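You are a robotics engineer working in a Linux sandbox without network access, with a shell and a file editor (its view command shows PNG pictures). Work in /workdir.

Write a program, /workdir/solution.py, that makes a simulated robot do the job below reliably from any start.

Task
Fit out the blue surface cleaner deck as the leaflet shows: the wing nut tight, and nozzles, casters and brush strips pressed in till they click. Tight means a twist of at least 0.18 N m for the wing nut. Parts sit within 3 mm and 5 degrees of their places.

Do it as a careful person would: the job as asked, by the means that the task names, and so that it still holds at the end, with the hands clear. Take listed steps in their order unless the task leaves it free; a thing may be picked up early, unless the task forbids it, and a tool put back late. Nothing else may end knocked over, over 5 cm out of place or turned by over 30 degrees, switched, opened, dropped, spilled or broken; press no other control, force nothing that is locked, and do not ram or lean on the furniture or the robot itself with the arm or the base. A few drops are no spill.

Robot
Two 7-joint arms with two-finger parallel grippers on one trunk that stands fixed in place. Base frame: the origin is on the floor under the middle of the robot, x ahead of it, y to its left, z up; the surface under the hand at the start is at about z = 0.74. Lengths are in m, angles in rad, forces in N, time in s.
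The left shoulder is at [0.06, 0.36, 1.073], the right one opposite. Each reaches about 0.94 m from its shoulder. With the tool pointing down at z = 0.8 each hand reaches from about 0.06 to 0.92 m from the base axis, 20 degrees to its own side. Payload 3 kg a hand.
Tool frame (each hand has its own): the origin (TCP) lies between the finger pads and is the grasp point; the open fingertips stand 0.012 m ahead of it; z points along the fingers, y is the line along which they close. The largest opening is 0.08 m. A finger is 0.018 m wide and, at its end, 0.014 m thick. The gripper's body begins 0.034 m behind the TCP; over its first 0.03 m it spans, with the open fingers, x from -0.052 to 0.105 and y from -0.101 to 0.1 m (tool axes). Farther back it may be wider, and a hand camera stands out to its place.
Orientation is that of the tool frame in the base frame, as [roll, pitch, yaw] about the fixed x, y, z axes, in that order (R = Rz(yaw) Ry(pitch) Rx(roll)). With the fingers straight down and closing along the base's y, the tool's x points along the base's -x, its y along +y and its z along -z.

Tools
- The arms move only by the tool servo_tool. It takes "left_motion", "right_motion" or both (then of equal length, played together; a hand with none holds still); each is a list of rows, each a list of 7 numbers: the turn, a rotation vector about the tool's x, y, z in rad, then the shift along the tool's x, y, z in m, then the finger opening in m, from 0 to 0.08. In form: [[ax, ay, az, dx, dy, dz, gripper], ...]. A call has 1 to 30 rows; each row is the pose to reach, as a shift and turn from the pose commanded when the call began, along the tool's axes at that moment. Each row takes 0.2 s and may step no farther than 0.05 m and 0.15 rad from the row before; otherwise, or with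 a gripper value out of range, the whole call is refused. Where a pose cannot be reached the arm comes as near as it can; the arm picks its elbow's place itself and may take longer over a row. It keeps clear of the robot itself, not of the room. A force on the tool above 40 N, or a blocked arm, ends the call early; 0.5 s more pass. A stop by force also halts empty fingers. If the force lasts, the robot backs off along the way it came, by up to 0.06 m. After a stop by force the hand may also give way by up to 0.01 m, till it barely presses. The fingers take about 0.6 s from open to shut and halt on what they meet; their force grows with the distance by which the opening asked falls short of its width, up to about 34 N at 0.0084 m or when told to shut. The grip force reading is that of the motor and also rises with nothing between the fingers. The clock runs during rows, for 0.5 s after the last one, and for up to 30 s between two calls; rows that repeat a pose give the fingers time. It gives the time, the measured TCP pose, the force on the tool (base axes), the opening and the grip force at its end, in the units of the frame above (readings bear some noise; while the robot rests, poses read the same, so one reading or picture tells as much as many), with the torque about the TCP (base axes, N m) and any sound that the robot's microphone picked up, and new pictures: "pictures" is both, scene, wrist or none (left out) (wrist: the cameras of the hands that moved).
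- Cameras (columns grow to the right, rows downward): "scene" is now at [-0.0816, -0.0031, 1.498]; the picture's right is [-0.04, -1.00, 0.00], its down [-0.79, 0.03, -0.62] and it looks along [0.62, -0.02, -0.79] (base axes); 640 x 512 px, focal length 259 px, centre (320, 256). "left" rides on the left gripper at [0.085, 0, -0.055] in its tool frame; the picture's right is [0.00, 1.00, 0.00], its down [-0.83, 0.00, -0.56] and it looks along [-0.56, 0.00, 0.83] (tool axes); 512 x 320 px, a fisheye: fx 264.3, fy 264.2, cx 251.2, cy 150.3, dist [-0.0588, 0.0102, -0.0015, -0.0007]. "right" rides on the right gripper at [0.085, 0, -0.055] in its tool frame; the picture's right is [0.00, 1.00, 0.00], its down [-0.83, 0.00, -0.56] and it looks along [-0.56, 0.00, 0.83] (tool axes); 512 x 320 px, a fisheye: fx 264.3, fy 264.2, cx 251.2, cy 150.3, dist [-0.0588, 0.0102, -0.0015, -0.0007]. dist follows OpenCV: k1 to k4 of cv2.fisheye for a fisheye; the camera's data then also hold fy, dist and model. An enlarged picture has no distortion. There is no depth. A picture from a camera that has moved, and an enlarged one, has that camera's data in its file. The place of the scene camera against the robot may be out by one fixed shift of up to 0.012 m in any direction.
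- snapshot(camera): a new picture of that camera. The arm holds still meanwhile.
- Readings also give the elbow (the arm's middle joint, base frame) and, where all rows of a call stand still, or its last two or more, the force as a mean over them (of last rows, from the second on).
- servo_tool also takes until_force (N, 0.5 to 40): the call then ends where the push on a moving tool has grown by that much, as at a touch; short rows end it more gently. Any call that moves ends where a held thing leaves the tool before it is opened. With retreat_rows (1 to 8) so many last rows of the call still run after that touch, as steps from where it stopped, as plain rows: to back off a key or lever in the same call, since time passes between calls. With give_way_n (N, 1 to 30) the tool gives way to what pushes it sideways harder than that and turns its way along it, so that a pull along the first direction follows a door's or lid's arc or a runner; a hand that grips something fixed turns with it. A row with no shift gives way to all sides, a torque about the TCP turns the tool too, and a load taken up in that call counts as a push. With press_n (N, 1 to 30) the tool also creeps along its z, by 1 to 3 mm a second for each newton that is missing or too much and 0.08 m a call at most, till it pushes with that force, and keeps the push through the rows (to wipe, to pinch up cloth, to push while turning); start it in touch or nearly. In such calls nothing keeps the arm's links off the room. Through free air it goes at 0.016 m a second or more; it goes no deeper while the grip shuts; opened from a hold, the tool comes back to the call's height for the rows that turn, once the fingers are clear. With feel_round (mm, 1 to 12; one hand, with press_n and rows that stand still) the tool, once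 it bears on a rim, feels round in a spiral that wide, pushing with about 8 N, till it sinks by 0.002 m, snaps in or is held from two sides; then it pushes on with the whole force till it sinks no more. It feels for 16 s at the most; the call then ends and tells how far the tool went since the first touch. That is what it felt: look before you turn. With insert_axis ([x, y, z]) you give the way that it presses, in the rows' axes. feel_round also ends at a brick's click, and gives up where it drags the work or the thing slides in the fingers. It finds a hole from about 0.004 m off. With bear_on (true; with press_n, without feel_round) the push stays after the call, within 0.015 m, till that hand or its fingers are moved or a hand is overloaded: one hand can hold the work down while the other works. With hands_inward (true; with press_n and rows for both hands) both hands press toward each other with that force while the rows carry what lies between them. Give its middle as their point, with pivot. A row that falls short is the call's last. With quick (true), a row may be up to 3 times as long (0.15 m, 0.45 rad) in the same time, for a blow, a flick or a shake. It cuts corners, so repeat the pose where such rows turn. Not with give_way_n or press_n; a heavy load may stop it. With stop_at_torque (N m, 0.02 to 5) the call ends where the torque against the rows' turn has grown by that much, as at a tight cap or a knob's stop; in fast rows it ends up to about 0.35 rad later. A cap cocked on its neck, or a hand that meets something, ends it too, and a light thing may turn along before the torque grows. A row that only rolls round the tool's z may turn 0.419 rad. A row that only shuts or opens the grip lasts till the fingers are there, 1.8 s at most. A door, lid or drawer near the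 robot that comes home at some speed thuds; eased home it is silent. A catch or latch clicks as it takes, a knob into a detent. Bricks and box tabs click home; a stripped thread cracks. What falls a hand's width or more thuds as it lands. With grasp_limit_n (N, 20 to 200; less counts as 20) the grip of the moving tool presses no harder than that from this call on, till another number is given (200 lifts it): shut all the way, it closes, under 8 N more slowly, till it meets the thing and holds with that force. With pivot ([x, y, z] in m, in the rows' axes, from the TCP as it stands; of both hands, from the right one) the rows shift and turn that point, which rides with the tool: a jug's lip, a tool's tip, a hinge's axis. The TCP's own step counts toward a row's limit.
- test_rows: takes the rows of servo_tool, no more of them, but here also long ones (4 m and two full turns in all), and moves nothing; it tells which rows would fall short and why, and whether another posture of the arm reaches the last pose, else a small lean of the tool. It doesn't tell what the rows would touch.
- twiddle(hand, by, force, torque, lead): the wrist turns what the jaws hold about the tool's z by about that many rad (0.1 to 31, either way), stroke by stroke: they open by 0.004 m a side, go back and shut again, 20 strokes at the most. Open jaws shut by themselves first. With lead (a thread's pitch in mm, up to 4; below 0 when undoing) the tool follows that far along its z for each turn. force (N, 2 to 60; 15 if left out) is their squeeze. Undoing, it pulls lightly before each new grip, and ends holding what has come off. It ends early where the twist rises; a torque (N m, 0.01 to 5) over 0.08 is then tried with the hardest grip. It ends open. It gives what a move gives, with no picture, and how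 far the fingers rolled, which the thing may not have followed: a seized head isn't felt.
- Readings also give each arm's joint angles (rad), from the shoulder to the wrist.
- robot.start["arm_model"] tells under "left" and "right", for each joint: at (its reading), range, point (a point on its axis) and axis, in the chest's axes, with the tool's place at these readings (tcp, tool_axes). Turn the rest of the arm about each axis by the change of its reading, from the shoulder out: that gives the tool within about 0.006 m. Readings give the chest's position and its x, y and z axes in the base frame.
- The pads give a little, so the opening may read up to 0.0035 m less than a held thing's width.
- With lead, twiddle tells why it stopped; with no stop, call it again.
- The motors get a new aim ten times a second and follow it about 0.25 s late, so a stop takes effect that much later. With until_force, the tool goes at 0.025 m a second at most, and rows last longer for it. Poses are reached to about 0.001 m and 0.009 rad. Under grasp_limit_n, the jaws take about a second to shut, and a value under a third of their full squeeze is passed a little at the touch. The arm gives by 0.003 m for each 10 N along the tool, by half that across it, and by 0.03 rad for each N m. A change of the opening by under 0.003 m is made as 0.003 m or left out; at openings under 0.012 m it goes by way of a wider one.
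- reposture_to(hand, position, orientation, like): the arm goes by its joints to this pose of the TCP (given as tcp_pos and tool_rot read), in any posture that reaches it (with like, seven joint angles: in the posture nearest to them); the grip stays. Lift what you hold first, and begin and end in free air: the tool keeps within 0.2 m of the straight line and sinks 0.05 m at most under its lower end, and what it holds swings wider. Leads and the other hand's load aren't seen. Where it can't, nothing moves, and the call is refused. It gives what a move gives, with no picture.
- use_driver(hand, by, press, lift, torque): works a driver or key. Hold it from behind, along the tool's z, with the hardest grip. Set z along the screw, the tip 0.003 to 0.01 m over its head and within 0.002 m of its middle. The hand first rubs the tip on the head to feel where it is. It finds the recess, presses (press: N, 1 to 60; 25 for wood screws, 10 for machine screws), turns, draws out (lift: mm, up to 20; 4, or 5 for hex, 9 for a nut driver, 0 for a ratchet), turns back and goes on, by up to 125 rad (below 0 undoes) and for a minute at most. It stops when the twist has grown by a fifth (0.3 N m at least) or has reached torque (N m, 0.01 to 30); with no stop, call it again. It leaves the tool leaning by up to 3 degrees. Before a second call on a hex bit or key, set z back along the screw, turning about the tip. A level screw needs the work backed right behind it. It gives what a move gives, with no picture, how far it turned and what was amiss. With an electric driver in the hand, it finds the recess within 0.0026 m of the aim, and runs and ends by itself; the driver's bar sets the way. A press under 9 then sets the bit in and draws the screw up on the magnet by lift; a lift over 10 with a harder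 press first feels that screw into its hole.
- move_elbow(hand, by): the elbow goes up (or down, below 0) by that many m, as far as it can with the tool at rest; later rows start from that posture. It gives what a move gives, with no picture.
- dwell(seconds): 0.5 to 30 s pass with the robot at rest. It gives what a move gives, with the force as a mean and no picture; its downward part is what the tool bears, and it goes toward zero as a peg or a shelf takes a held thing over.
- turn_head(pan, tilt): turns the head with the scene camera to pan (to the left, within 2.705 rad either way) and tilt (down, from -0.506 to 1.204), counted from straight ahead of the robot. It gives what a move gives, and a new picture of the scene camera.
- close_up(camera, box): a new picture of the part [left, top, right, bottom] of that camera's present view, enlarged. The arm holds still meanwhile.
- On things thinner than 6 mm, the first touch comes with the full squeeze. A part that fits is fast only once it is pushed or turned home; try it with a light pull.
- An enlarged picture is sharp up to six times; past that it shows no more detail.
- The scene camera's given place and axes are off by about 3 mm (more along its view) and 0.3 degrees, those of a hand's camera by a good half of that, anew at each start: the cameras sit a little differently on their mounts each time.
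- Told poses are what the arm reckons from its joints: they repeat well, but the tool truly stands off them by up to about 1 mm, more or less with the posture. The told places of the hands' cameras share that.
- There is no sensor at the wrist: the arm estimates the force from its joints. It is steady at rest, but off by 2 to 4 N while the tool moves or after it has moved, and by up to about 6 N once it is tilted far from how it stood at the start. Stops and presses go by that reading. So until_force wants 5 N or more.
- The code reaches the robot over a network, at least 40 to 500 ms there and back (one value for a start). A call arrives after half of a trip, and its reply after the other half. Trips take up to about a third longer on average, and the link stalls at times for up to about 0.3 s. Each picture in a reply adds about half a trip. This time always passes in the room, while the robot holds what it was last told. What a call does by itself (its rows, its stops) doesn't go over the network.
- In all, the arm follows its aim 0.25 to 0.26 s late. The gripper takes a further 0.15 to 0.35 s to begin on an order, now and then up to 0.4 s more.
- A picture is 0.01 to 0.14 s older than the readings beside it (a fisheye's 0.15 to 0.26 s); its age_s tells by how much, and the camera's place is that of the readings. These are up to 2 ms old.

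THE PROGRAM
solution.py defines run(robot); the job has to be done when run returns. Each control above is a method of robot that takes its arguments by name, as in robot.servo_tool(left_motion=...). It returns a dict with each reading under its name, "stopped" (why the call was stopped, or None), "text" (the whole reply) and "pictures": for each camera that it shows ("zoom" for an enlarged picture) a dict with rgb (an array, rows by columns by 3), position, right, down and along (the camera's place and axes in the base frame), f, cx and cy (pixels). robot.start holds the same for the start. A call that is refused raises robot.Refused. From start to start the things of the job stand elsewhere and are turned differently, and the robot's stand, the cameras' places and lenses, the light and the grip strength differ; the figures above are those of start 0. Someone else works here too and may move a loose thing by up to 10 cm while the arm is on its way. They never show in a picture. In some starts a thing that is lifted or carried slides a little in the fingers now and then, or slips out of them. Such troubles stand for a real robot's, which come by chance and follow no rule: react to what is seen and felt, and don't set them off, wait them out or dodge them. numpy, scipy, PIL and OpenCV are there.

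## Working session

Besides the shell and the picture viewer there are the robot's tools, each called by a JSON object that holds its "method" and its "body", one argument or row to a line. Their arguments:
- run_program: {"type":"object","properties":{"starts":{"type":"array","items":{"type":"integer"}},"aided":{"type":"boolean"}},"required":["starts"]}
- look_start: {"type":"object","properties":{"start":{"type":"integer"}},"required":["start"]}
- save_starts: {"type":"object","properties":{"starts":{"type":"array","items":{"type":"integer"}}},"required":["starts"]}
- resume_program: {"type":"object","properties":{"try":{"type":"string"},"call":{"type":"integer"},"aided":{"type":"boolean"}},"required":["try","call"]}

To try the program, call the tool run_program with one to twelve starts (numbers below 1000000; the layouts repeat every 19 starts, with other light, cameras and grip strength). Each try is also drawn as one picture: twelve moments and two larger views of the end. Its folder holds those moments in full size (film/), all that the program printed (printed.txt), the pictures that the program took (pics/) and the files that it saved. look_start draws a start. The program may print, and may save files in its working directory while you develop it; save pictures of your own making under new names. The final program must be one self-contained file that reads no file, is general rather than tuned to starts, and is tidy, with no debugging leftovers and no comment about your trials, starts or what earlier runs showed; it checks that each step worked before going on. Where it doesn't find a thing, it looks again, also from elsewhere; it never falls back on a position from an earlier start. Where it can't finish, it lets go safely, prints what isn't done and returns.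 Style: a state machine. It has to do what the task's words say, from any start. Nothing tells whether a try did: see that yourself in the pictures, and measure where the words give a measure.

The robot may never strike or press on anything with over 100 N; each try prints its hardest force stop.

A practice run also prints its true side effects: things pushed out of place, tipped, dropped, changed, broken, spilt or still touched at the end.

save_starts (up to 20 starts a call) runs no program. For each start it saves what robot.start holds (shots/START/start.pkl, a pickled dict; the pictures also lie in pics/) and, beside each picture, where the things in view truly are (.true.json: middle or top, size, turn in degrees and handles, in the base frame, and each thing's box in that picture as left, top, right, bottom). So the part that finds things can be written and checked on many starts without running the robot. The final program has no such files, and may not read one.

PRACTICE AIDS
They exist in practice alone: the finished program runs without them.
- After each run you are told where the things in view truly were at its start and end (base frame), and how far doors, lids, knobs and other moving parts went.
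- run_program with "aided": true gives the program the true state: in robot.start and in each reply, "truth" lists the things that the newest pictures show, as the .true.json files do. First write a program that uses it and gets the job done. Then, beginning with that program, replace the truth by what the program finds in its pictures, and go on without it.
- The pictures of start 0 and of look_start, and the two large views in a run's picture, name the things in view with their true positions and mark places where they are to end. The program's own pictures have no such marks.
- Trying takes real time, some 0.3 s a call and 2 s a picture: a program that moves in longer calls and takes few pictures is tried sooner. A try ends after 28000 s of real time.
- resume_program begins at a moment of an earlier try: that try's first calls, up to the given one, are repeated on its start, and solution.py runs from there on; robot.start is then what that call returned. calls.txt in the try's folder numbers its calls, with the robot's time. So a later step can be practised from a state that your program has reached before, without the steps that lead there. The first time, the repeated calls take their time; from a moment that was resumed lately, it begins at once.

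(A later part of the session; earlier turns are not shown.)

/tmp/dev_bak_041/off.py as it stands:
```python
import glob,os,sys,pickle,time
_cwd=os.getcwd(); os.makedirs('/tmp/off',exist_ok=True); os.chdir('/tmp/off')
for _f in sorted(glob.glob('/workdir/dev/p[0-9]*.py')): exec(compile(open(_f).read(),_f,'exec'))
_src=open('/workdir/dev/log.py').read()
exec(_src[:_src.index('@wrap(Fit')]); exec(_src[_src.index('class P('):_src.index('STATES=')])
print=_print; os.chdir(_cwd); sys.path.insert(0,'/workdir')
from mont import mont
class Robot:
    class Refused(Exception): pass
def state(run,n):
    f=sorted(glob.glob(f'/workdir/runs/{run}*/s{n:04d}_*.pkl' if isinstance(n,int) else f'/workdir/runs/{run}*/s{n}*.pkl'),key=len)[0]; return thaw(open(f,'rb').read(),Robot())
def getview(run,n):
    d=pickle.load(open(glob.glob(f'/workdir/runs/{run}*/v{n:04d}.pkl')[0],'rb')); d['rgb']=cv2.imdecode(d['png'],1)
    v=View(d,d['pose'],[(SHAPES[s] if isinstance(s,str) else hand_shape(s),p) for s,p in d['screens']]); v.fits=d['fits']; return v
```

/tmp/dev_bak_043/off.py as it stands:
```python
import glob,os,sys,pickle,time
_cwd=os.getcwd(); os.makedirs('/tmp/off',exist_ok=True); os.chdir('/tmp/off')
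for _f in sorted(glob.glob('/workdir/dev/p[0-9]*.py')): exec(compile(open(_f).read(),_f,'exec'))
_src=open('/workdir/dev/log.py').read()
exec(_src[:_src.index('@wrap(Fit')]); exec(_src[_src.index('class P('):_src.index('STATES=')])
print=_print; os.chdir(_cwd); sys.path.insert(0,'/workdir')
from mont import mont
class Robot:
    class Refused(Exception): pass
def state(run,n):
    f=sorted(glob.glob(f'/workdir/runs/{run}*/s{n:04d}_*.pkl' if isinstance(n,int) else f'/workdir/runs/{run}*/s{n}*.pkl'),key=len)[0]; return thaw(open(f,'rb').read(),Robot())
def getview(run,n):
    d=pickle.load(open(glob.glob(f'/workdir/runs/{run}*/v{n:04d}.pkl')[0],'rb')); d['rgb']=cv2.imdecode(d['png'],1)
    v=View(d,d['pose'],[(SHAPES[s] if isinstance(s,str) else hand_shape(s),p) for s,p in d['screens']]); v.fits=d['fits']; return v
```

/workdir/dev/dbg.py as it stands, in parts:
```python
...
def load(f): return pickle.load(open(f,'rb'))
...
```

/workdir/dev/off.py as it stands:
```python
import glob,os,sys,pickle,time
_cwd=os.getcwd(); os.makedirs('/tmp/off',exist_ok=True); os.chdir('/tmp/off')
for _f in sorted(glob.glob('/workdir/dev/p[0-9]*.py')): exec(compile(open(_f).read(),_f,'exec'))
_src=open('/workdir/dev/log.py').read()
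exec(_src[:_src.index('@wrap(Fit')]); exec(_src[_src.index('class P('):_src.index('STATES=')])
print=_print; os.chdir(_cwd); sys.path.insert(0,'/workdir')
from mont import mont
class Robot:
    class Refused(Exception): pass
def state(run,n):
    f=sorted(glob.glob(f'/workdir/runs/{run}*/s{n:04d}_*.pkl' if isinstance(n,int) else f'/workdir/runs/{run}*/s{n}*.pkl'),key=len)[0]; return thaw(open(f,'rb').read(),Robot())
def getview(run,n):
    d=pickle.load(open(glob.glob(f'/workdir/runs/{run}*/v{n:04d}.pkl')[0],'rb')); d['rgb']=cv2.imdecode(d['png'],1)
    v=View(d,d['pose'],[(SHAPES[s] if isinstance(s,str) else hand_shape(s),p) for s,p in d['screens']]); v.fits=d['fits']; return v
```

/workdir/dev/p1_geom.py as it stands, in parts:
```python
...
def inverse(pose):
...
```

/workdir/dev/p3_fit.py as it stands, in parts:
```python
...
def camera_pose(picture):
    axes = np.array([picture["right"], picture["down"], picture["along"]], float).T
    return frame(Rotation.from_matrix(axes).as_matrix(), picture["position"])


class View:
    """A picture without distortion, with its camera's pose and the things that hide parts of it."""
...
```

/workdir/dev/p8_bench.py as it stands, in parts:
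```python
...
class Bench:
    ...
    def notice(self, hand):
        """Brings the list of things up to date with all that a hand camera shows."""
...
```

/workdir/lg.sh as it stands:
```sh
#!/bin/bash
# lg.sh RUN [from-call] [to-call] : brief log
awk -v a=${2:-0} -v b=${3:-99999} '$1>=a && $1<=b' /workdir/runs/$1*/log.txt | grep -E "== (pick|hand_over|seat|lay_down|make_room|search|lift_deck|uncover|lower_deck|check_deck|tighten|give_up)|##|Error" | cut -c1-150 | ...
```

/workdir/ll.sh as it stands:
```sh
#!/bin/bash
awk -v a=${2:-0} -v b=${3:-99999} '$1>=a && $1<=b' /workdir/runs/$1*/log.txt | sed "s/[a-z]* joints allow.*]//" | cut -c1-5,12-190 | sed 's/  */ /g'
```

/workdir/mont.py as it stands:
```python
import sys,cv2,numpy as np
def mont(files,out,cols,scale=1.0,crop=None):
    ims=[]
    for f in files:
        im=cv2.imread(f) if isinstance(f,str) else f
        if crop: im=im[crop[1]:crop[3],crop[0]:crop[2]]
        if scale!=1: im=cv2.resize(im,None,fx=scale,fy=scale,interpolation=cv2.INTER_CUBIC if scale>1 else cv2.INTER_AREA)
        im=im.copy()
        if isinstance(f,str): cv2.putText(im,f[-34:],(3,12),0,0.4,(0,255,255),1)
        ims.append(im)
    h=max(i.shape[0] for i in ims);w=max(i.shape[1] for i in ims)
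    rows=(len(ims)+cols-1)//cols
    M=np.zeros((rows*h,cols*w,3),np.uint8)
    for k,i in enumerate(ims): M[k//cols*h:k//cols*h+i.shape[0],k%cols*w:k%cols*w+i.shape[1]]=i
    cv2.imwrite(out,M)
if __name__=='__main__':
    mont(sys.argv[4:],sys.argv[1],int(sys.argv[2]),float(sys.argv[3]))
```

```bash
cd /workdir; cat runs/050_start20/printed.txt | tail; tail -12 runs/050_start20/log.txt | cut -c1-200; tail -4 runs/050_start20/calls.txt | cut -c1-250; ls runs/050_start20 | head -60 | tr '\n' ' '; df -h /workdir /tmp | cat; du -sh runs; free -m
```

```text
  29    90        servo r  dt 1.0 [0.3661, -0.3008, 1.0629] F [-0.6, -2.5, -0.2] Tz 0.04 w 0.0801 j7 -0.278 
  29    90    aim [-0.13 -0.3   0.  ] right
  32   103    +  nut [ 0.325 -0.454  0.747] yaw -103 z [-0. -1.  0.]
  33   106    +  nozzle [ 0.416 -0.422  0.751] yaw -10 z [-1. -0.  0.]
  33   107      view 30 stand 0.23/0.28/1.00 strip 0.21/0.39/0.45 [ 0.214 -0.364  0.78 ]
  33   107      view 31 bearing 0.36/0.36/1.00 [ 0.355 -0.334  0.745]
  33   107      view 32 nut 0.74/0.74/1.00 [ 0.325 -0.454  0.747]
  33   107      view 33 nozzle 0.82/0.82/1.00 [ 0.416 -0.422  0.751]
  33   107 == survey
  34   110        repos r  dt 9.3 [0.6517, -0.2866, 1.0638] F [-1.4, -1.9, 0.6] Tz 0.21 w 0.0801 j7 -0.689 
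  35   110        servo r  dt 1.0 [0.6525, -0.2874, 1.0636] F [-0.6, -1.3, -2.0] Tz 0.22 w 0.0801 j7 -0.696 
  35   110    aim [ 0.17 -0.3   0.  ] right
33 52.0 s close_up
34 55.8 s reposture_to
35 56.8 s servo_tool
36 56.9 s close_up
calls.txt film film.png log.txt pics printed.txt s0000_prepare.pkl s0004_find_deck.pkl s0027_survey.pkl s0033_survey.pkl solution.py v0010.jpg v0010.pkl v0011.jpg v0011.pkl v0012.jpg v0012.pkl v0015.jpg v0015.pkl v0016.jpg v0016.pkl v0017.jpg v0017.pkl v0018.jpg v0018.pkl v0019.jpg v0019.pkl v0020.jpg v0020.pkl v0021.jpg v0021.pkl v0022.jpg v0022.pkl v0023.jpg v0023.pkl v0024.jpg v0024.pkl v0025.jpg v0025.pkl v0026.jpg v0026.pkl v0027.jpg v0027.pkl v0030.jpg v0030.pkl v0031.jpg v0031.pkl v0032.jpg v0032.pkl v0033.jpg v0033.pkl Filesystem      Size  Used Avail Use% Mounted on
/dev/vda        252G  6.0G   76G   8% /
/dev/vda        252G  6.0G   76G   8% /
4.5G	runs
               total        used        free      shared  buff/cache   available
Mem:            3984         369        3227          13         624        3615
Swap:              0           0           0
```

```bash
cd /workdir; ls -la --time-style=full-iso runs/050_start20/pics | tail -5; ls -la --time-style=full-iso runs/050_start20/ | grep -v " v00\| s00"; ls -la --time-style=full-iso runs/050_start44/film.png runs/050_start38/film.png; cat runs/050_start20/pics/*36*.json; cat dev/log.py | head -80
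```

```text
-rw-r--r-- 1 agent agent 282093 1970-01-01 00:00:00.000000000 +0000 038_zoom.png
-rw-r--r-- 1 agent agent    197 1970-01-01 00:00:00.000000000 +0000 039_zoom.json
-rw-r--r-- 1 agent agent 269301 1970-01-01 00:00:00.000000000 +0000 039_zoom.png
-rw-r--r-- 1 agent agent    195 1970-01-01 00:00:00.000000000 +0000 043_zoom.json
-rw-r--r-- 1 agent agent 321553 1970-01-01 00:00:00.000000000 +0000 043_zoom.png
total 9216
drwxr-xr-x  4 agent agent    4096 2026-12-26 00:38:43.651057179 +0000 .
drwxr-xr-x 99 agent agent    4096 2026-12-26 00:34:54.127047498 +0000 ..
-rw-r--r--  1 agent agent     698 1970-01-01 00:00:00.000000000 +0000 calls.txt
drwxr-xr-x  2 agent agent    4096 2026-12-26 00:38:43.319057165 +0000 film
-rw-r--r--  1 agent agent 1108717 1970-01-01 00:00:00.000000000 +0000 film.png
-rw-r--r--  1 agent agent    3669 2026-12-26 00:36:32.387051643 +0000 log.txt
drwxr-xr-x  2 agent agent    4096 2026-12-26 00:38:38.839056976 +0000 pics
-rw-r--r--  1 agent agent       0 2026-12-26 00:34:36.995046775 +0000 printed.txt
-rw-r--r--  1 agent agent  143233 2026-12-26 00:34:36.639002108 +0000 solution.py
-rw-r--r-- 1 agent agent 1240447 1970-01-01 00:00:00.000000000 +0000 runs/050_start38/film.png
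-rw-r--r-- 1 agent agent 1298128 1970-01-01 00:00:00.000000000 +0000 runs/050_start44/film.png
{"position": [0.3317, -0.3217, 1.1562], "right": [-0.4976, 0.8674, 0.0054], "down": [0.8674, 0.4976, 0.0008], "along": [-0.002, 0.0052, -1.0], "f": 317.7, "cx": 256.3, "cy": 256.4, "age_s": 0.227}

# ================================================================ development layer
import pickle,time,base64,zlib,sys,traceback
np.set_printoptions(precision=3,suppress=True,linewidth=200)
LOG=open('log.txt','w',buffering=1); N=dict(calls=0,pics=0,t0=time.time())
def log(*a): print('%4d %5.0f'%(N['calls'],time.time()-N['t0']),*a,file=LOG)
_print=print
def print(*a,**k):
    _print(*a,**k)
    if 'file' not in k: log('##',*a)
def draw(view,items):
    im=view.rgb[:,:,::-1].copy()
    for k,(shape,pose) in enumerate(items):
        sh=shape.visible(carry(inverse(pose),view.eye)); P=carry(pose,shape.points[sh]); P=P[view.shows(P,shape)]
        for u,v in view.project(P): cv2.circle(im,(int(round(u*16)),int(round(v*16))),10,[(0,255,255),(255,0,255),(255,255,0)][k%3],-1,cv2.LINE_AA,4)
    return im
NAMES={id(s):k for k,s in SHAPES.items()}
FITS=[]; VIEWS=[]
def flush():
    for n,v in VIEWS:
        best={}
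        for f,shape in FITS:
            if any(m.view is v for m in f.matches):
                q=getattr(f,'merit',f.score)
                if id(shape) not in best or q>best[id(shape)][0]: best[id(shape)]=(q,f,shape)
        B=sorted(best.values(),key=lambda b:-b[0])[:2]
        im=draw(v,[(b[2],b[1].pose) for b in B]); txt=' '.join('%s %.2f/%.2f/%.2f'%(NAMES.get(id(b[2])),b[0],b[1].score,b[1].seen) for b in B)
        cv2.putText(im,'%d %s'%(n,txt),(3,16),0,.55,(255,255,255),3); cv2.putText(im,'%d %s'%(n,txt),(3,16),0,.55,(0,0,0),1)
        cv2.imwrite('v%04d.jpg'%n,im); log('     view',n,txt,*[carry(b[1].pose,b[2].centre).round(4) for b in B[:1]])
        pickle.dump(dict(f=v.f,cx=v.middle[0]+.5,cy=v.middle[1]+.5,pose=v.pose,png=cv2.imencode('.png',v.rgb)[1],screens=[(NAMES.get(id(s)) or s.opening,p) for s,p in v.screens],fits=[(NAMES.get(id(b[2])),b[1].pose) for b in B]),open('v%04d.pkl'%n,'wb'))
    FITS.clear(); VIEWS.clear()
def wrap(cls,name):
    def deco(g):
        f=getattr(cls,name); w=lambda *a,**k:g(f,*a,**k); w.__name__=name; setattr(cls,name,w)
    return deco
_hs=hand_shape
def hand_shape(o): s=_hs(o); s.opening=o; return s
@wrap(Fit,'__init__')
def _(f,s,shape,*a,**k): f(s,shape,*a,**k); FITS.append((s,shape))
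@wrap(Bench,'view')
def _(f,s,*a): v=f(s,*a); VIEWS.append((N['calls'],v)); return v
@wrap(Bench,'head_view')
def _(f,s,*a): v=f(s,*a); VIEWS.append((N['calls'],v)); return v
@wrap(Bench,'add')
def _(f,s,k,p): t=f(s,k,p); log('   + ',k,t.centre,'yaw %.0f'%(yaw_of(p)/DEG),'z',p[2,:3].round(1)); return t
@wrap(Bench,'forget')
def _(f,s,t): log('   - ',t.kind,t.centre); f(s,t)
@wrap(Rig,'call')
def _(f,s,c,**k):
    if c!='close_up': flush()
    t=s.reading['clock']; N['calls']+=1
    try: return f(s,c,**k)
    except s.robot.Refused as e: log('     REFUSED',c,e); raise
    finally:
        r=s.reading
        if c not in('close_up','turn_head'):
            o={a:b for a,b in k.items() if 'motion' not in a and a not in('position','orientation','like','hand','insert_axis')}
            h=k.get('hand') or ('left' if 'left_motion' in k else 'right')
            extra=[l[:150] for l in r.get('text','').split('\n') if l and not l.startswith(('left_','right_','left joints','right joints','chest','head','clock','stops so')) and not (r['stopped'] and l.startswith('stopped in'))]
            log('      ',c[:5],h[0],o or '','dt %.1f'%(r['clock']-t),np.array(r[h+'_tcp_pos']).round(4).tolist(),'F',r[h+'_ft_force'],'Tz',r[h+'_ft_torque'][2],'w',r[h+'_grip_width'],'j7',r[h+'_joint angles'][6],(r['stopped'] or '')[:95],*extra)
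@wrap(Job,'height_over')
def _(f,s,h,seat):
    d=inverse(seat)@s.rig.load_pose(h); z=f(s,h,seat); log('     over %.1f'%(z/MM),(d[:2,3]/MM).round(1),(rotvec_of(d)/DEG).round(1)); return z
@wrap(Job,'measure_load')
def _(f,s,h,*a):
    A=s.rig.load_pose(h); T=inverse(s.rig.tool(h)); r=f(s,h,*a); B=s.rig.load_pose(h); c=s.rig.loads[h].thing.shape.centre
    log('     in hand',((carry(T@B,c)-carry(T@A,c))/MM).round(1),(rotvec_of(T@B@inverse(T@A))/DEG).round(1)); return r
@wrap(Job,'sight_seat')
def _(f,s,h,seat): r=f(s,h,seat); log('     seat moved',((r-seat)[:3,3]/MM).round(1)); return r
@wrap(Pilot,'aim')
def _(f,s,p,e): r=f(s,p,e); log('   aim',(p-s.bench.deck.pose[:3,3]).round(2),r); return r
class P(pickle.Pickler):
    def persistent_id(s,o):
        if isinstance(o,Shape): return NAMES[id(o)]
        if type(o).__name__=='Robot': return 'robot'
    def reducer_override(s,o):
        if type(o).__name__ in CLS and not isinstance(o,type): return (list,(),None,iter(['@obj',type(o).__name__,o.__dict__]))
        return NotImplemented
CLS=('Job','Rig','Bench','Pilot','Thing','Load','Grip','Visit','Handover','Step','Arm','Shove')
```

```bash
cd /workdir; cat > /tmp/a.py <<'E'
exec(open('/workdir/dev/off.py').read())
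import json,faulthandler,resource
faulthandler.dump_traceback_later(60,exit=True)
j=state('050_start20','0033_survey'); b=j.bench
d=json.load(open('/workdir/runs/050_start20/pics/043_zoom.json')); d['rgb']=cv2.imread('/workdir/runs/050_start20/pics/043_zoom.png')[...,::-1].copy()
print(d['position'])
class Done(Exception): pass
n=[0]
def view(hand,point,radius,*but):
    n[0]+=1
    if n[0]>1: print('next view at',point,radius); raise Done
    v=View(d,camera_pose(d)); v.screens=[(t.shape,t.pose) for t in b.things if t.kind in ("deck", "cradle", "block", "leaflet")]; return v
b.view=view
tool=camera_pose(d)@inverse(j.rig.mount['right']); j.rig.reading['right_tcp_pos']=tool[:3,3]; j.rig.reading['right_tool_rot']=Rotation.from_matrix(tool[:3,:3]).as_euler('xyz')
t0=time.time()
try: b.notice('right')
except Done: pass
print(time.time()-t0, resource.getrusage(0).ru_maxrss/1e3)
E
python /tmp/a.py 2>&1 | tail -20; ls runs/050_start20/pics | tail -12 | tr '\n' ' '; cat runs/050_start20/pics/043_zoom.json
```

```text
[0.6326, -0.3224, 1.1567]
next view at [ 0.747 -0.288  0.755] 0.055
10.112700700759888 200.828
032_zoom.json 032_zoom.png 036_zoom.json 036_zoom.png 037_zoom.json 037_zoom.png 038_zoom.json 038_zoom.png 039_zoom.json 039_zoom.png 043_zoom.json 043_zoom.png {"position": [0.6326, -0.3224, 1.1567], "right": [-0.868, 0.4965, -0.0009], "down": [0.4965, 0.868, 0.0015], "along": [0.0015, 0.0009, -1.0], "f": 317.7, "cx": 256.3, "cy": 256.4, "age_s": 0.214}
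```

```bash
cd /workdir; for s in 38 40 42 44; do echo "== $s"; ./lg.sh 050_start$s | awk '/caster fitted/{c++} c>=4' | grep -v "== search\|== make_room" | cut -c1-125; done
```

```text
== 38
 486 1741 ## caster fitted
 486 1770 == pick strip left tilt 0 cost 0.6 at [0.49, 0.2, 0.768] spot [126.0, 24.0, 20.0] w 8 
 495 1790 == seat strip left tilt 0 cost 0.5 at [0.641, -0.045, 0.837] spot [126.0, 24.0, 20.0] w 8 
 509 1824 ## strip fitted
 509 1838 == pick strip left tilt 0 cost 0.5 at [0.545, 0.248, 0.768] spot [126.0, -24.0, 20.0] w 8 
 519 1857 == seat strip left tilt 0 cost 0.6 at [0.492, -0.196, 0.837] spot [126.0, -24.0, 20.0] w 8 
 531 1907 ## seat: the strip did not go home
 531 1907 == seat strip left tilt 1 cost 0.6 at [0.494, -0.196, 0.84] spot [126.0, -24.0, 20.0] w 8 
 533 1913 ## seat: the strip has slid in the fingers
 533 1913 == seat strip left tilt 6 cost 0.7 at [0.498, -0.196, 0.832] spot [126.0, -24.0, 20.0] w 8 
 535 1922 ## seat: the strip has slid in the fingers
 535 1923 == seat strip left tilt 12 cost 1.0 at [0.492, -0.195, 0.841] spot [126.0, -24.0, 20.0] w 8 
 543 1952 ## seat: the strip did not go home
 543 1952 == lay_down
 554 2012 == pick strip left tilt 0 cost 0.6 at [0.551, 0.383, 0.768] spot [126.0, -24.0, 20.0] w 8 
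 563 2036 == seat strip left tilt 0 cost 0.6 at [0.492, -0.195, 0.837] spot [126.0, -24.0, 20.0] w 8 
 579 2081 ## strip fitted
 579 2089 == pick strip left tilt 0 cost 0.6 at [0.504, 0.233, 0.768] spot [126.0, 24.0, 20.0] w 8 
 590 2107 == seat strip left tilt 0 cost 0.5 at [0.491, 0.057, 0.838] spot [126.0, 24.0, 20.0] w 8 
 607 2155 ## strip fitted
 607 2167 == pick strip left tilt 45 cost 2.9 at [0.343, 0.113, 0.771] spot [107.0, 70.0, 20.0] w 8 aside
 617 2186 == lay_down
 631 2250 == pick strip left tilt 0 cost 0.5 at [0.535, 0.168, 0.768] spot [126.0, 24.0, 20.0] w 8 
 639 2261 == seat strip left tilt 0 cost 0.7 at [0.39, -0.094, 0.837] spot [126.0, 24.0, 20.0] w 8 
 653 2293 ## strip fitted
 653 2293 ## all parts are fitted
== 40
 496 1410 ## caster fitted
 496 1427 == pick strip right tilt 0 cost 0.6 at [0.533, 0.153, 0.768] spot [126.0, -24.0, 20.0] w 8 
 506 1445 == seat strip right tilt 0 cost 0.5 at [0.64, -0.144, 0.837] spot [126.0, -24.0, 20.0] w 8 
 520 1481 ## strip fitted
 520 1504 == pick strip left tilt 0 cost 0.5 at [0.558, 0.229, 0.768] spot [126.0, -24.0, 20.0] w 8 
 532 1540 == seat strip left tilt 0 cost 0.5 at [0.54, 0.006, 0.837] spot [126.0, -24.0, 20.0] w 8 
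 546 1581 ## strip fitted
 546 1592 == pick strip left tilt 0 cost 0.7 at [0.483, 0.286, 0.768] spot [126.0, 24.0, 20.0] w 8 
 555 1611 == seat strip left tilt 0 cost 0.9 at [0.539, -0.245, 0.838] spot [126.0, 24.0, 20.0] w 8 
 567 1655 ## seat: the strip did not go home
 567 1655 == seat strip left tilt 4 cost 1.0 at [0.542, -0.245, 0.833] spot [126.0, 24.0, 20.0] w 8 
 570 1662 ## seat: the strip has slid in the fingers
 570 1662 == seat strip left tilt 3 cost 1.0 at [0.536, -0.246, 0.84] spot [126.0, 24.0, 20.0] w 8 
 572 1673 ## seat: the strip has slid in the fingers
 572 1673 == lay_down
 586 1748 == pick strip right tilt 0 cost 0.6 at [0.532, 0.149, 0.768] spot [126.0, 24.0, 20.0] w 8 
 597 1772 == seat strip right tilt 0 cost 0.5 at [0.539, -0.245, 0.837] spot [126.0, 24.0, 20.0] w 8 
 611 1807 ## strip fitted
 611 1849 == pick strip right tilt 27 cost 4.1 at [0.43, 0.088, 0.778] spot [128.0, 0.0, 29.0] w 8 aside
 622 1875 == lay_down
 633 1922 == pick strip right tilt 0 cost 1.6 at [0.379, -0.366, 0.768] spot [126.0, -24.0, 20.0] w 8 
 643 1937 == seat strip right tilt 0 cost 1.0 at [0.389, -0.096, 0.837] spot [126.0, -24.0, 20.0] w 8 
 658 1972 ## strip fitted
 658 1972 ## all parts are fitted
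== 42
 488 1604 ## caster fitted
 488 1668 == pick strip left tilt 0 cost 0.0 at [0.757, 0.396, 0.768] spot [128.0, 0.0, 20.0] w 8 aside
 497 1689 == lay_down
 508 1824 == pick strip left tilt 0 cost 0.0 at [0.711, 0.206, 0.768] spot [128.0, 0.0, 20.0] w 8 aside
 517 1847 == lay_down
 543 2072 == pick strip left tilt 0 cost 0.0 at [0.665, 0.281, 0.768] spot [128.0, 0.0, 20.0] w 8 aside
 551 2093 == lay_down
 568 2240 == pick strip left tilt 0 cost 0.0 at [0.795, 0.348, 0.768] spot [128.0, 0.0, 20.0] w 8 aside
 579 2262 == lay_down
 590 2367 == pick strip left tilt 0 cost 0.0 at [0.703, 0.31, 0.768] spot [128.0, 0.0, 20.0] w 8 aside
 597 2385 == lay_down
 609 2488 == pick strip left tilt 0 cost 0.0 at [0.732, 0.284, 0.768] spot [128.0, 0.0, 20.0] w 8 aside
 617 2506 == lay_down
 628 2563 == pick strip right tilt 15 cost 1.4 at [0.625, 0.238, 0.77] spot [126.0, -24.0, 20.0] w 8 
 639 2588 == seat strip right tilt 15 cost 1.7 at [0.84, -0.094, 0.839] spot [126.0, -24.0, 20.0] w 8 
 643 2599 ## seat: the strip has slid in the fingers
 643 2600 == seat strip right tilt 15 cost 1.5 at [0.84, -0.097, 0.835] spot [126.0, -24.0, 20.0] w 8 
 651 2621 ## seat: the strip did not go home
 651 2621 == lay_down
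 666 2669 == pick strip right tilt 15 cost 0.6 at [0.603, -0.446, 0.77] spot [126.0, -24.0, 20.0] w 8 
 674 2685 == seat strip right tilt 15 cost 1.8 at [0.841, -0.095, 0.839] spot [126.0, -24.0, 20.0] w 8 
 689 2716 ## strip fitted
 689 2738 == pick strip right tilt 0 cost 0.6 at [0.52, -0.264, 0.768] spot [126.0, -24.0, 20.0] w 8 
 700 2757 == seat strip right tilt 0 cost 0.5 at [0.69, -0.197, 0.837] spot [126.0, -24.0, 20.0] w 8 
 715 2788 ## strip fitted
 715 2806 == pick strip left tilt 0 cost 0.5 at [0.764, 0.201, 0.77] spot [126.0, 24.0, 20.0] w 8 
 725 2825 == seat strip left tilt 0 cost 0.5 at [0.691, 0.055, 0.837] spot [126.0, 24.0, 20.0] w 8 
 739 2858 ## strip fitted
 739 2895 == pick strip left tilt 28 cost 4.0 at [0.655, 0.139, 0.779] spot [128.0, 0.0, 29.0] w 8 aside
 746 2918 == lay_down
 755 2940 == pick strip left tilt 0 cost 0.6 at [0.634, 0.17, 0.768] spot [126.0, -24.0, 20.0] w 8 
 764 2954 == seat strip left tilt 0 cost 0.5 at [0.589, -0.047, 0.837] spot [126.0, -24.0, 20.0] w 8 
 779 2989 ## strip fitted
 779 2989 ## all parts are fitted
== 44
 547 2452 ## caster fitted
 547 2494 == pick strip left tilt 15 cost 0.6 at [0.73, 0.398, 0.77] spot [126.0, 24.0, 20.0] w 8 
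 558 2516 == seat strip left tilt 15 cost 1.2 at [0.79, 0.005, 0.84] spot [126.0, 24.0, 20.0] w 8 
 563 2529 ## seat: the strip has slid in the fingers
 563 2529 == seat strip left tilt 14 cost 1.2 at [0.791, 0.003, 0.834] spot [126.0, 24.0, 20.0] w 8 
 571 2547 ## seat: the strip did not go home
 571 2547 == seat strip left tilt 15 cost 1.2 at [0.791, 0.003, 0.835] spot [126.0, 24.0, 20.0] w 8 
 583 2575 ## strip fitted
 583 2609 == pick strip left tilt 0 cost 0.5 at [0.701, 0.249, 0.768] spot [126.0, -24.0, 20.0] w 8 
 593 2629 == seat strip left tilt 0 cost 0.7 at [0.642, -0.146, 0.838] spot [126.0, -24.0, 20.0] w 8 
 608 2662 ## strip fitted
 608 2683 == pick strip left tilt 0 cost 0.5 at [0.613, 0.327, 0.768] spot [126.0, 24.0, 20.0] w 8 
 617 2700 == seat strip left tilt 0 cost 0.5 at [0.64, 0.106, 0.837] spot [126.0, 24.0, 20.0] w 8 
 631 2729 ## strip fitted
 631 2773 == pick strip left tilt 32 cost 3.9 at [0.707, 0.183, 0.78] spot [128.0, 0.0, 29.0] w 8 aside
 638 2790 == lay_down
 647 2812 == pick strip left tilt 0 cost 0.6 at [0.599, 0.211, 0.768] spot [126.0, -24.0, 20.0] w 8 
 656 2825 == seat strip left tilt 0 cost 0.5 at [0.54, 0.004, 0.837] spot [126.0, -24.0, 20.0] w 8 
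 657 2829 ## seat: the strip has slipped out of the left hand
 673 2871 == pick strip left tilt 24 cost 2.8 at [0.675, 0.352, 0.757] spot [126.0, -24.0, 18.0] w 37 
 683 2888 == hand_over cost 2.1 spot [126.0, 24.0, 20.0] w 8
 702 2928 == seat strip right tilt 1 cost 0.5 at [0.54, -0.046, 0.837] spot [126.0, 24.0, 20.0] w 8 
 705 2939 ## seat: the strip has slid in the fingers
 705 2939 == seat strip right tilt 1 cost 0.5 at [0.542, -0.055, 0.835] spot [126.0, 24.0, 20.0] w 8 
 707 2946 ## seat: the strip has slid in the fingers
 707 2946 == lay_down
 720 2980 == pick strip right tilt 0 cost 0.5 at [0.575, -0.431, 0.768] spot [126.0, 24.0, 20.0] w 8 
 728 2991 == seat strip right tilt 0 cost 0.5 at [0.54, -0.045, 0.838] spot [126.0, 24.0, 20.0] w 8 
 743 3037 ## strip fitted
 743 3037 ## all parts are fitted
```

```bash
cd /workdir; ./ll.sh 050_start38 509 545 | cut -c1-175; echo; ./ll.sh 050_start40 555 572 | cut -c1-175
```

```text
 509 view 509 
 509 == tick_off
 509 ## strip fitted
 509 == next_step
 509 == choose
 509 == pick strip left tilt 0 cost 0.5 at [0.545, 0.248, 0.768] spot [126.0, -24.0, 20.0] w 8 
 510 servo l dt 17.2 [0.6414, -0.0462, 0.9794] F [-2.3, 3.4, -0.6] Tz 0.15 w 0.0177 j7 -0.731 
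 511 repos l dt 2.6 [0.6187, 0.1056, 0.9926] F [-1.4, 1.4, 0.5] Tz 0.05 w 0.0177 j7 -1.953 
 512 repos l dt 2.7 [0.5442, 0.2484, 0.9797] F [-0.9, 2.4, -0.6] Tz 0.22 w 0.0177 j7 -3.206 
 513 servo l dt 1.8 [0.5444, 0.2493, 0.8283] F [-1.1, 0.8, 1.0] Tz 0.12 w 0.0177 j7 -3.091 
 514 servo l dt 1.8 [0.5444, 0.2493, 0.8283] F [-0.9, 0.7, 0.8] Tz 0.12 w 0.0796 j7 -3.091 
 515 view 515 strip 0.38/0.38/1.00 [0.517 0.236 0.758]
 516 servo l dt 2.5 [0.543, 0.2488, 0.7908] F [-0.9, 0.8, 2.5] Tz 0.01 w 0.0245 j7 -3.075 
 517 servo l {'until_force': 10} dt 1.9 [0.5425, 0.2492, 0.7679] F [-0.3, 3.1, 0.6] Tz -0.02 w 0.0245 j7 -3.047 
 518 servo l dt 1.4 [0.5424, 0.2491, 0.768] F [-1.2, 2.9, 1.0] Tz 0.01 w 0.0071 j7 -3.047 
 518 - strip [0.517 0.236 0.758]
 519 servo l dt 2.0 [0.542, 0.2485, 0.8272] F [-2.0, 0.8, 1.5] Tz 0.09 w 0.0071 j7 -3.091 
 519 == route
 519 == seat strip left tilt 0 cost 0.6 at [0.492, -0.196, 0.837] spot [126.0, -24.0, 20.0] w 8 
 520 servo l dt 6.3 [0.5432, 0.2484, 0.9808] F [-0.2, 0.9, 0.7] Tz 0.08 w 0.0071 j7 -3.213 
 521 repos l dt 2.9 [0.5573, 0.0875, 0.9684] F [-2.0, 2.0, 1.3] Tz -0.01 w 0.0071 j7 -1.808 
 522 repos l dt 3.0 [0.5318, -0.0697, 0.9672] F [-0.4, 1.0, 1.5] Tz -0.21 w 0.0071 j7 -0.379 
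 523 repos l dt 2.9 [0.4917, -0.1954, 0.9797] F [0.4, 1.3, 1.4] Tz 0.11 w 0.0071 j7 1.023 
 524 servo l dt 1.6 [0.4925, -0.1956, 0.8669] F [-2.1, 1.7, 3.4] Tz -0.15 w 0.0071 j7 1.101 
 525 in hand [2.1 0. 3.2] [-0.3 0.7 -0.3]
 526 seat moved [ 0. -0.3 0. ]
 526 view 525 backing 0.81/0.81/0.51 [ 0.512 -0.179 0.857]
 526 view 526 groove 0.51/0.51/0.31 [ 0.515 -0.07 0.784]
 527 servo l dt 7.4 [0.4933, -0.1945, 0.8629] F [-4.8, 1.0, 5.8] Tz 0.01 w 0.0071 j7 1.157 
 528 servo l {'until_force': 15} dt 4.2 [0.4923, -0.197, 0.8482] F [-5.8, 2.9, 14.6] Tz 0.29 w 0.0075 j7 1.098 
 528 over 8.3 [ 0.6 -1. ] [0.6 0.3 0.1]
 529 servo l {'until_force': 7} dt 1.5 [0.4926, -0.1977, 0.8491] F [-1.9, 2.0, 6.2] Tz 0.01 w 0.0071 j7 1.087 stopped in row 3 (left hand): the force on the tool changed by as
 529 over 9.1 [ 1.6 -0.2] [ 0.4 0. -0.2]
 530 servo l {'press_n': 9} dt 2.1 [0.4924, -0.1975, 0.849] F [-2.2, 2.4, 9.1] Tz 0.03 w 0.0071 j7 1.086 
 530 over 8.9 [ 1.4 -0.4] [ 0.4 -0.1 -0.2]
 530 over 8.9 [ 1.4 -0.4] [ 0.4 -0.1 -0.2]
 530 over 8.9 [ 1.4 -0.4] [ 0.4 -0.1 -0.2]
 531 servo l {'until_force': 15} dt 1.7 [0.4928, -0.1959, 0.8628] F [-0.8, 1.1, 0.7] Tz 0.06 w 0.0071 j7 1.066 
 531 ## seat: the strip did not go home
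 531 == recover
 531 == route
 531 == seat strip left tilt 1 cost 0.6 at [0.494, -0.196, 0.84] spot [126.0, -24.0, 20.0] w 8 
 532 servo l dt 1.6 [0.4945, -0.1959, 0.8694] F [-1.2, 2.0, 0.2] Tz 0.03 w 0.0071 j7 1.07 
 533 in hand [ 3.6 -0.3 -10.3] [-0.6 -6.5 -0.1]
 533 view 533 backing 0.67/0.67/0.41 [ 0.513 -0.18 0.871]
 533 ## seat: the strip has slid in the fingers
 533 == recover
 533 == route
 533 == seat strip left tilt 6 cost 0.7 at [0.498, -0.196, 0.832] spot [126.0, -24.0, 20.0] w 8 
 534 servo l dt 4.8 [0.4971, -0.1967, 0.8618] F [-2.8, 1.4, 5.4] Tz 0.02 w 0.0071 j7 0.998 
 535 in hand [-7.3 0. 5.9] [ 0.9 -6.5 0.2]
 535 view 535 backing 0.69/0.69/0.25 [ 0.522 -0.182 0.85 ]
 535 ## seat: the strip has slid in the fingers
 535 == recover
 535 == route
 535 == seat strip left tilt 12 cost 1.0 at [0.492, -0.195, 0.841] spot [126.0, -24.0, 20.0] w 8 
 536 servo l dt 5.0 [0.4937, -0.1953, 0.8709] F [2.0, 1.3, 5.5] Tz 0.0 w 0.0071 j7 0.949 
 537 in hand [ 0.3 0.1 -0.6] [-0.1 -0.4 0.1]
 538 seat moved [-0.1 -0.2 0. ]
 538 view 537 backing 0.75/0.75/0.48 [ 0.517 -0.18 0.858]
 538 view 538 groove 0.72/0.72/0.16 [ 0.515 -0.07 0.784]
 539 servo l dt 2.8 [0.4919, -0.1947, 0.8618] F [-2.5, 1.5, 5.0] Tz -0.03 w 0.0071 j7 0.984 
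 540 servo l {'until_force': 15} dt 4.4 [0.4914, -0.1965, 0.8478] F [-2.7, 2.0, 16.0] Tz 0.29 w 0.0075 j7 0.946 
 540 over 7.8 [ 0.5 -1.7] [ 0.2 -0. 0.4]
 541 servo l {'until_force': 7} dt 1.4 [0.4914, -0.1969, 0.8489] F [0.4, 0.9, 6.8] Tz 0.07 w 0.0071 j7 0.937 stopped in row 3 (left hand): the force on the tool changed by as 
 541 over 8.9 [ 0.9 -1.1] [-0. 0.4 0. ]
 542 servo l {'press_n': 9} dt 2.0 [0.4913, -0.1967, 0.849] F [-0.3, 0.6, 8.9] Tz 0.16 w 0.0071 j7 0.93 
 542 over 8.7 [ 1.1 -1.1] [-0.3 -0.4 -0.1]
 542 over 8.7 [ 1.1 -1.1] [-0.3 -0.4 -0.1]
 542 over 8.7 [ 1.1 -1.1] [-0.3 -0.4 -0.1]
 543 servo l {'until_force': 15} dt 1.7 [0.4915, -0.1955, 0.8629] F [-0.1, 2.3, -0.1] Tz 0.23 w 0.0071 j7 0.922 
 543 ## seat: the strip did not go home
 543 == recover
 543 == lay_down
 544 servo l dt 7.9 [0.4911, -0.195, 0.9797] F [-1.8, 2.7, 0.6] Tz 0.13 w 0.0071 j7 0.904 
 545 repos l dt 3.0 [0.4484, 0.1975, 0.9798] F [-1.1, 0.3, 0.8] Tz 0.06 w 0.0071 j7 0.492 

 555 servo l dt 2.2 [0.4832, 0.2861, 0.828] F [-1.2, 0.1, -0.9] Tz 0.02 w 0.0072 j7 -2.224 
 555 == route
 555 == seat strip left tilt 0 cost 0.9 at [0.539, -0.245, 0.838] spot [126.0, 24.0, 20.0] w 8 
 556 servo l dt 6.9 [0.4837, 0.2855, 0.9805] F [-0.7, 0.4, -0.9] Tz 0.04 w 0.0072 j7 -2.775 
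 557 repos l dt 2.5 [0.5876, 0.0032, 1.0694] F [-1.3, -0.8, 0.1] Tz 0.09 w 0.0072 j7 -2.375 
 558 repos l dt 2.4 [0.539, -0.2457, 0.9802] F [-0.1, -0.4, 0.4] Tz 0.1 w 0.0072 j7 -1.974 
 559 servo l dt 1.8 [0.5382, -0.2458, 0.8684] F [-2.5, -0.3, 3.0] Tz 0.04 w 0.0072 j7 -1.953 
 560 in hand [-2.5 0.1 -2.9] [-0.1 3.9 0.1]
 561 seat moved [ 0.2 -0.6 0. ]
 561 view 560 backing 0.64/0.64/0.55 [ 0.511 -0.232 0.86 ]
 561 view 561 groove 0.49/0.49/0.29 [ 0.515 -0.121 0.784]
 562 servo l dt 6.5 [0.5396, -0.2469, 0.8622] F [-8.2, -2.4, 14.3] Tz 0.25 w 0.0076 j7 -2.056 
 563 servo l dt 1.6 [0.5404, -0.2477, 0.8606] F [-9.9, -7.4, 22.8] Tz 0.29 w 0.008 j7 -2.058 
 564 servo l {'until_force': 15} dt 2.6 [0.5413, -0.2478, 0.8593] F [-6.0, 2.5, 5.9] Tz 0.3 w 0.008 j7 -2.049 stopped in row 9 (left hand): the force on the tool passed its li
 564 over 27.3 [ 3.9 -2. ] [-4.4 -3.3 -0.6]
 565 servo l {'until_force': 7} dt 1.6 [0.541, -0.2472, 0.86] F [-5.3, 3.5, 5.1] Tz 0.39 w 0.0076 j7 -2.047 stopped in row 3 (left hand): the force on the tool changed by as m
 565 over 27.9 [ 3.4 -2.4] [-4.5 -3.5 -0.5]
 566 servo l {'press_n': 9} dt 2.1 [0.5411, -0.2475, 0.8599] F [-5.4, 3.6, 8.2] Tz 0.4 w 0.0076 j7 -2.047 
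 566 over 27.9 [ 3.6 -2.3] [-4.5 -3.2 -0.5]
 566 over 27.9 [ 3.6 -2.3] [-4.5 -3.2 -0.5]
 566 over 27.9 [ 3.6 -2.3] [-4.5 -3.2 -0.5]
 567 servo l {'until_force': 15} dt 1.3 [0.5412, -0.2477, 0.8597] F [-6.2, 4.4, 11.3] Tz 0.42 w 0.0076 j7 -2.046 
 567 ## seat: the strip did not go home
 567 == recover
 567 == route
 567 == seat strip left tilt 4 cost 1.0 at [0.542, -0.245, 0.833] spot [126.0, 24.0, 20.0] w 8 
 568 servo l dt 1.5 [0.5411, -0.2468, 0.8593] F [-3.9, -2.7, 4.2] Tz 0.48 w 0.0072 j7 -1.998 
 569 servo l dt 1.5 [0.5411, -0.2459, 0.8601] F [-4.5, -5.2, 0.4] Tz 0.58 w 0.0076 j7 -1.995 
 570 in hand [5.9 0.2 6.2] [-1.7 -1.4 -0.3]
 570 view 570 backing 0.73/0.73/0.55 [ 0.519 -0.231 0.847]
 570 ## seat: the strip has slid in the fingers
 570 == recover
 570 == route
 570 == seat strip left tilt 3 cost 1.0 at [0.536, -0.246, 0.84] spot [126.0, 24.0, 20.0] w 8 
 571 servo l dt 3.5 [0.5373, -0.2458, 0.8684] F [-3.1, -4.2, -1.1] Tz 0.48 w 0.0076 j7 -1.976 
 572 in hand [-7.7 0.2 2.5] [ 1. 14.1 0.1]
 572 view 572 backing 0.56/0.56/0.63 [ 0.508 -0.232 0.853]
 572 ## seat: the strip has slid in the fingers
 572 == recover
 572 == route
 572 == lay_down
```

```bash
cd /workdir; cat vs.py; python - <<'E'
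from mont import mont
f=[f'runs/050_start38/v{n:04d}.jpg' for n in (515,525,533,535,537)]+[f'runs/050_start40/v{n:04d}.jpg' for n in (560,570,572)]
mont(f,'v/a.png',4,0.75)
E
```

```text
import sys,glob,cv2,os
from mont import mont
run=sys.argv[1]; F=sorted(glob.glob(f'/workdir/runs/{run}*/v*.jpg'))
ims=[cv2.imread(min(F,key=lambda f:abs(int(f[-8:-4])-int(n)))) for n in sys.argv[2:]]
ims=[cv2.resize(i,(512,512)) for i in ims]; mont(ims,'/workdir/v/a.png',min(4,len(ims)),.7 if len(ims)>2 else 1)
```

View /workdir/v/a.png

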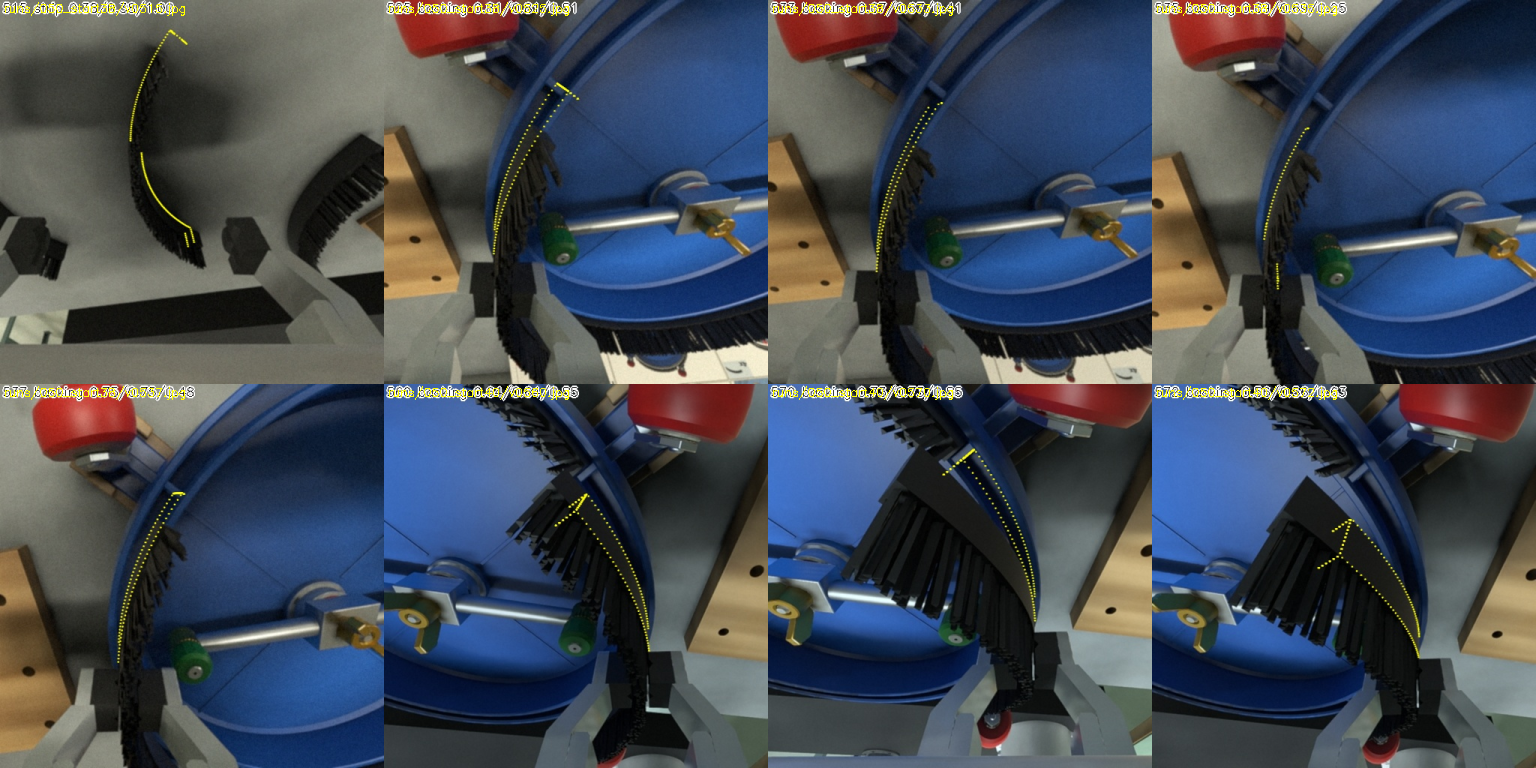

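```bash
cd /workdir; sed -n '/^class Match/,$p' dev/p3_fit.py; grep -n "def strip_end" -A6 dev/p*.py; grep -n "strip" dev/p6_room.py
```

```text
class Match:
    """The picture's edges next to the edges of a shape at a pose."""

    def __init__(self, shape, pose, view, reach):
        shown = shape.visible(carry(inverse(pose), view.eye))
        self.whole = shape.weight[shown].sum()
        shown = shown[view.shows(carry(pose, shape.points[shown]), shape)]
        self.view, self.local, self.shown = view, shape.points[shown], shape.weight[shown].sum()
        scale = view.scale(carry(pose, shape.centre))
        points = carry(pose, self.local)
        pixels = view.project(points)
        along, dark = (view.project(points + way[shown] @ pose[:3, :3].T * 1e-4) - pixels
                       for way in (shape.along, shape.dark))
        self.share = shape.weight[shown] * np.minimum(norm(along) / 1e-4 / scale, 1)
        along = unit(along)
        self.across = along[:, ::-1] * [1, -1]
        self.span = max(reach * scale, 2.0)
        self.edge, self.clear = pixels, np.zeros(len(pixels))
        if len(pixels):
            self.search(pixels, along, np.sign(np.sum(dark * self.across, axis=1)))

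    def search(self, pixels, along, dark_side):
        steps = np.linspace(-1, 1, 21) * self.span
        probes = pixels[:, None] + steps[None, :, None] * self.across[:, None]
        dx, dy = (sample(s, probes) for s in self.view.slope(self.span / 7))
        square, aslant = (dx * d[:, 0, None, None] + dy * d[:, 1, None, None] for d in (self.across, along))
        square, aslant = norm(square) * (square.sum(axis=2) * dark_side[:, None] <= 0), norm(aslant)
        rise = square[:, 1:-1]
        peak = (rise >= square[:, :-2]) & (rise > square[:, 2:]) & (rise > 9) & (rise > 1.6 * aslant[:, 1:-1])
        merit = peak * rise / (rise + 40) * np.exp(-0.5 * (steps[1:-1] / (0.6 * self.span)) ** 2)
        rows, best = np.arange(len(pixels)), merit.argmax(axis=1) + 1
        before, at, after = (square[rows, best + k] for k in (-1, 0, 1))
        between = np.clip(0.5 * (before - after) / np.minimum(before - 2 * at + after, -1e-6), -0.5, 0.5)
        self.edge = pixels + (steps[best] + between * (steps[1] - steps[0]))[:, None] * self.across
        self.clear = (merit.max(axis=1) > 0) * at / (at + 20)

    def misses(self, pose):
        return np.sum((self.edge - self.view.project(carry(pose, self.local))) * self.across, axis=1)

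    def equations(self, pose, centre):
        """Normal equations for a small turn about the centre and a shift."""
        points, rot = carry(pose, self.local), self.view.pose[:3, :3]
        local = (points - self.view.eye) @ rot
        depth = local[:, 2:]
        pull = np.hstack([self.across, -np.sum(self.across * local[:, :2], axis=1, keepdims=True) / depth])
        pull = pull * self.view.f / depth @ rot.T
        rows, miss = np.hstack([np.cross(points - centre, pull), pull]), self.misses(pose)
        weight = self.share * self.clear / (1 + (miss / (0.3 * self.span)) ** 2) ** 2 / (0.5 * self.span) ** 2
        return rows.T @ (rows * weight[:, None]), rows.T @ (miss * weight)


class Fit:
    """A pose fitted to pictures: score is the share of the edges in view that were found, seen the share in view."""

    def __init__(self, shape, guess, views, leeway, reaches, axes=None):
        """leeway: how far the guess may be out, as three turns and three shifts along these axes."""
        basis = np.kron(np.eye(2), np.eye(3) if axes is None else axes[:3, :3])
        stiffness = basis @ np.diag(1 / np.square(leeway)) @ basis.T
        pose, home = guess, carry(guess, shape.centre)
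        for reach in reaches:
            matches = [Match(shape, pose, view, reach * MM) for view in views]
            for _ in range(3):
                centre = carry(pose, shape.centre)
                lhs = stiffness.copy()
                rhs = -stiffness @ np.concatenate([rotvec_of(pose @ inverse(guess)), centre - home])
                for match in matches:
                    a, b = match.equations(pose, centre)
                    lhs, rhs = lhs + a, rhs + b
                step = np.linalg.solve(lhs, rhs)
                pose = shift(*step[3:]) @ turn_about(centre, step[:3]) @ pose
        found = sum((m.share * (m.clear > 0) * (np.abs(m.misses(pose)) < 0.45 * m.span)).sum() for m in matches)
        self.pose, self.matches = pose, matches
        self.score = found / max(sum(m.share.sum() for m in matches), 1e-6)
        self.seen = sum(m.shown for m in matches) / max(sum(m.whole for m in matches), 1e-6)
dev/p6_room.py:162:def strip_end(grip):
dev/p6_room.py-163-    """The end of a strip that lies on the hand camera's side, in the strip's frame."""
dev/p6_room.py-164-    return STRIP_RADIUS * MM * heading(np.sign(grip.pose[1, 0]) * STRIP_HALF) + 8 * MM * Z
dev/p6_room.py-165-
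dev/p6_room.py-166-
dev/p6_room.py-167-def strip_grips(angle):
dev/p6_room.py-168-    """A strip is fitted from near its middle, with one of its ends in the hand camera's view."""
131:        """The grip with the hand's back leant outward by that angle from a strip's curve."""
162:def strip_end(grip):
163:    """The end of a strip that lies on the hand camera's side, in the strip's frame."""
167:def strip_grips(angle):
168:    """A strip is fitted from near its middle, with one of its ends in the hand camera's view."""
173:        x, _, z = carry(inverse(grip.pose), strip_end(grip)) / MM - [85, 0, -55]
190:    "strip": [grip for angle in (0, -11, 11, -22, 22, -33, 33) for grip in strip_grips(angle)],
```

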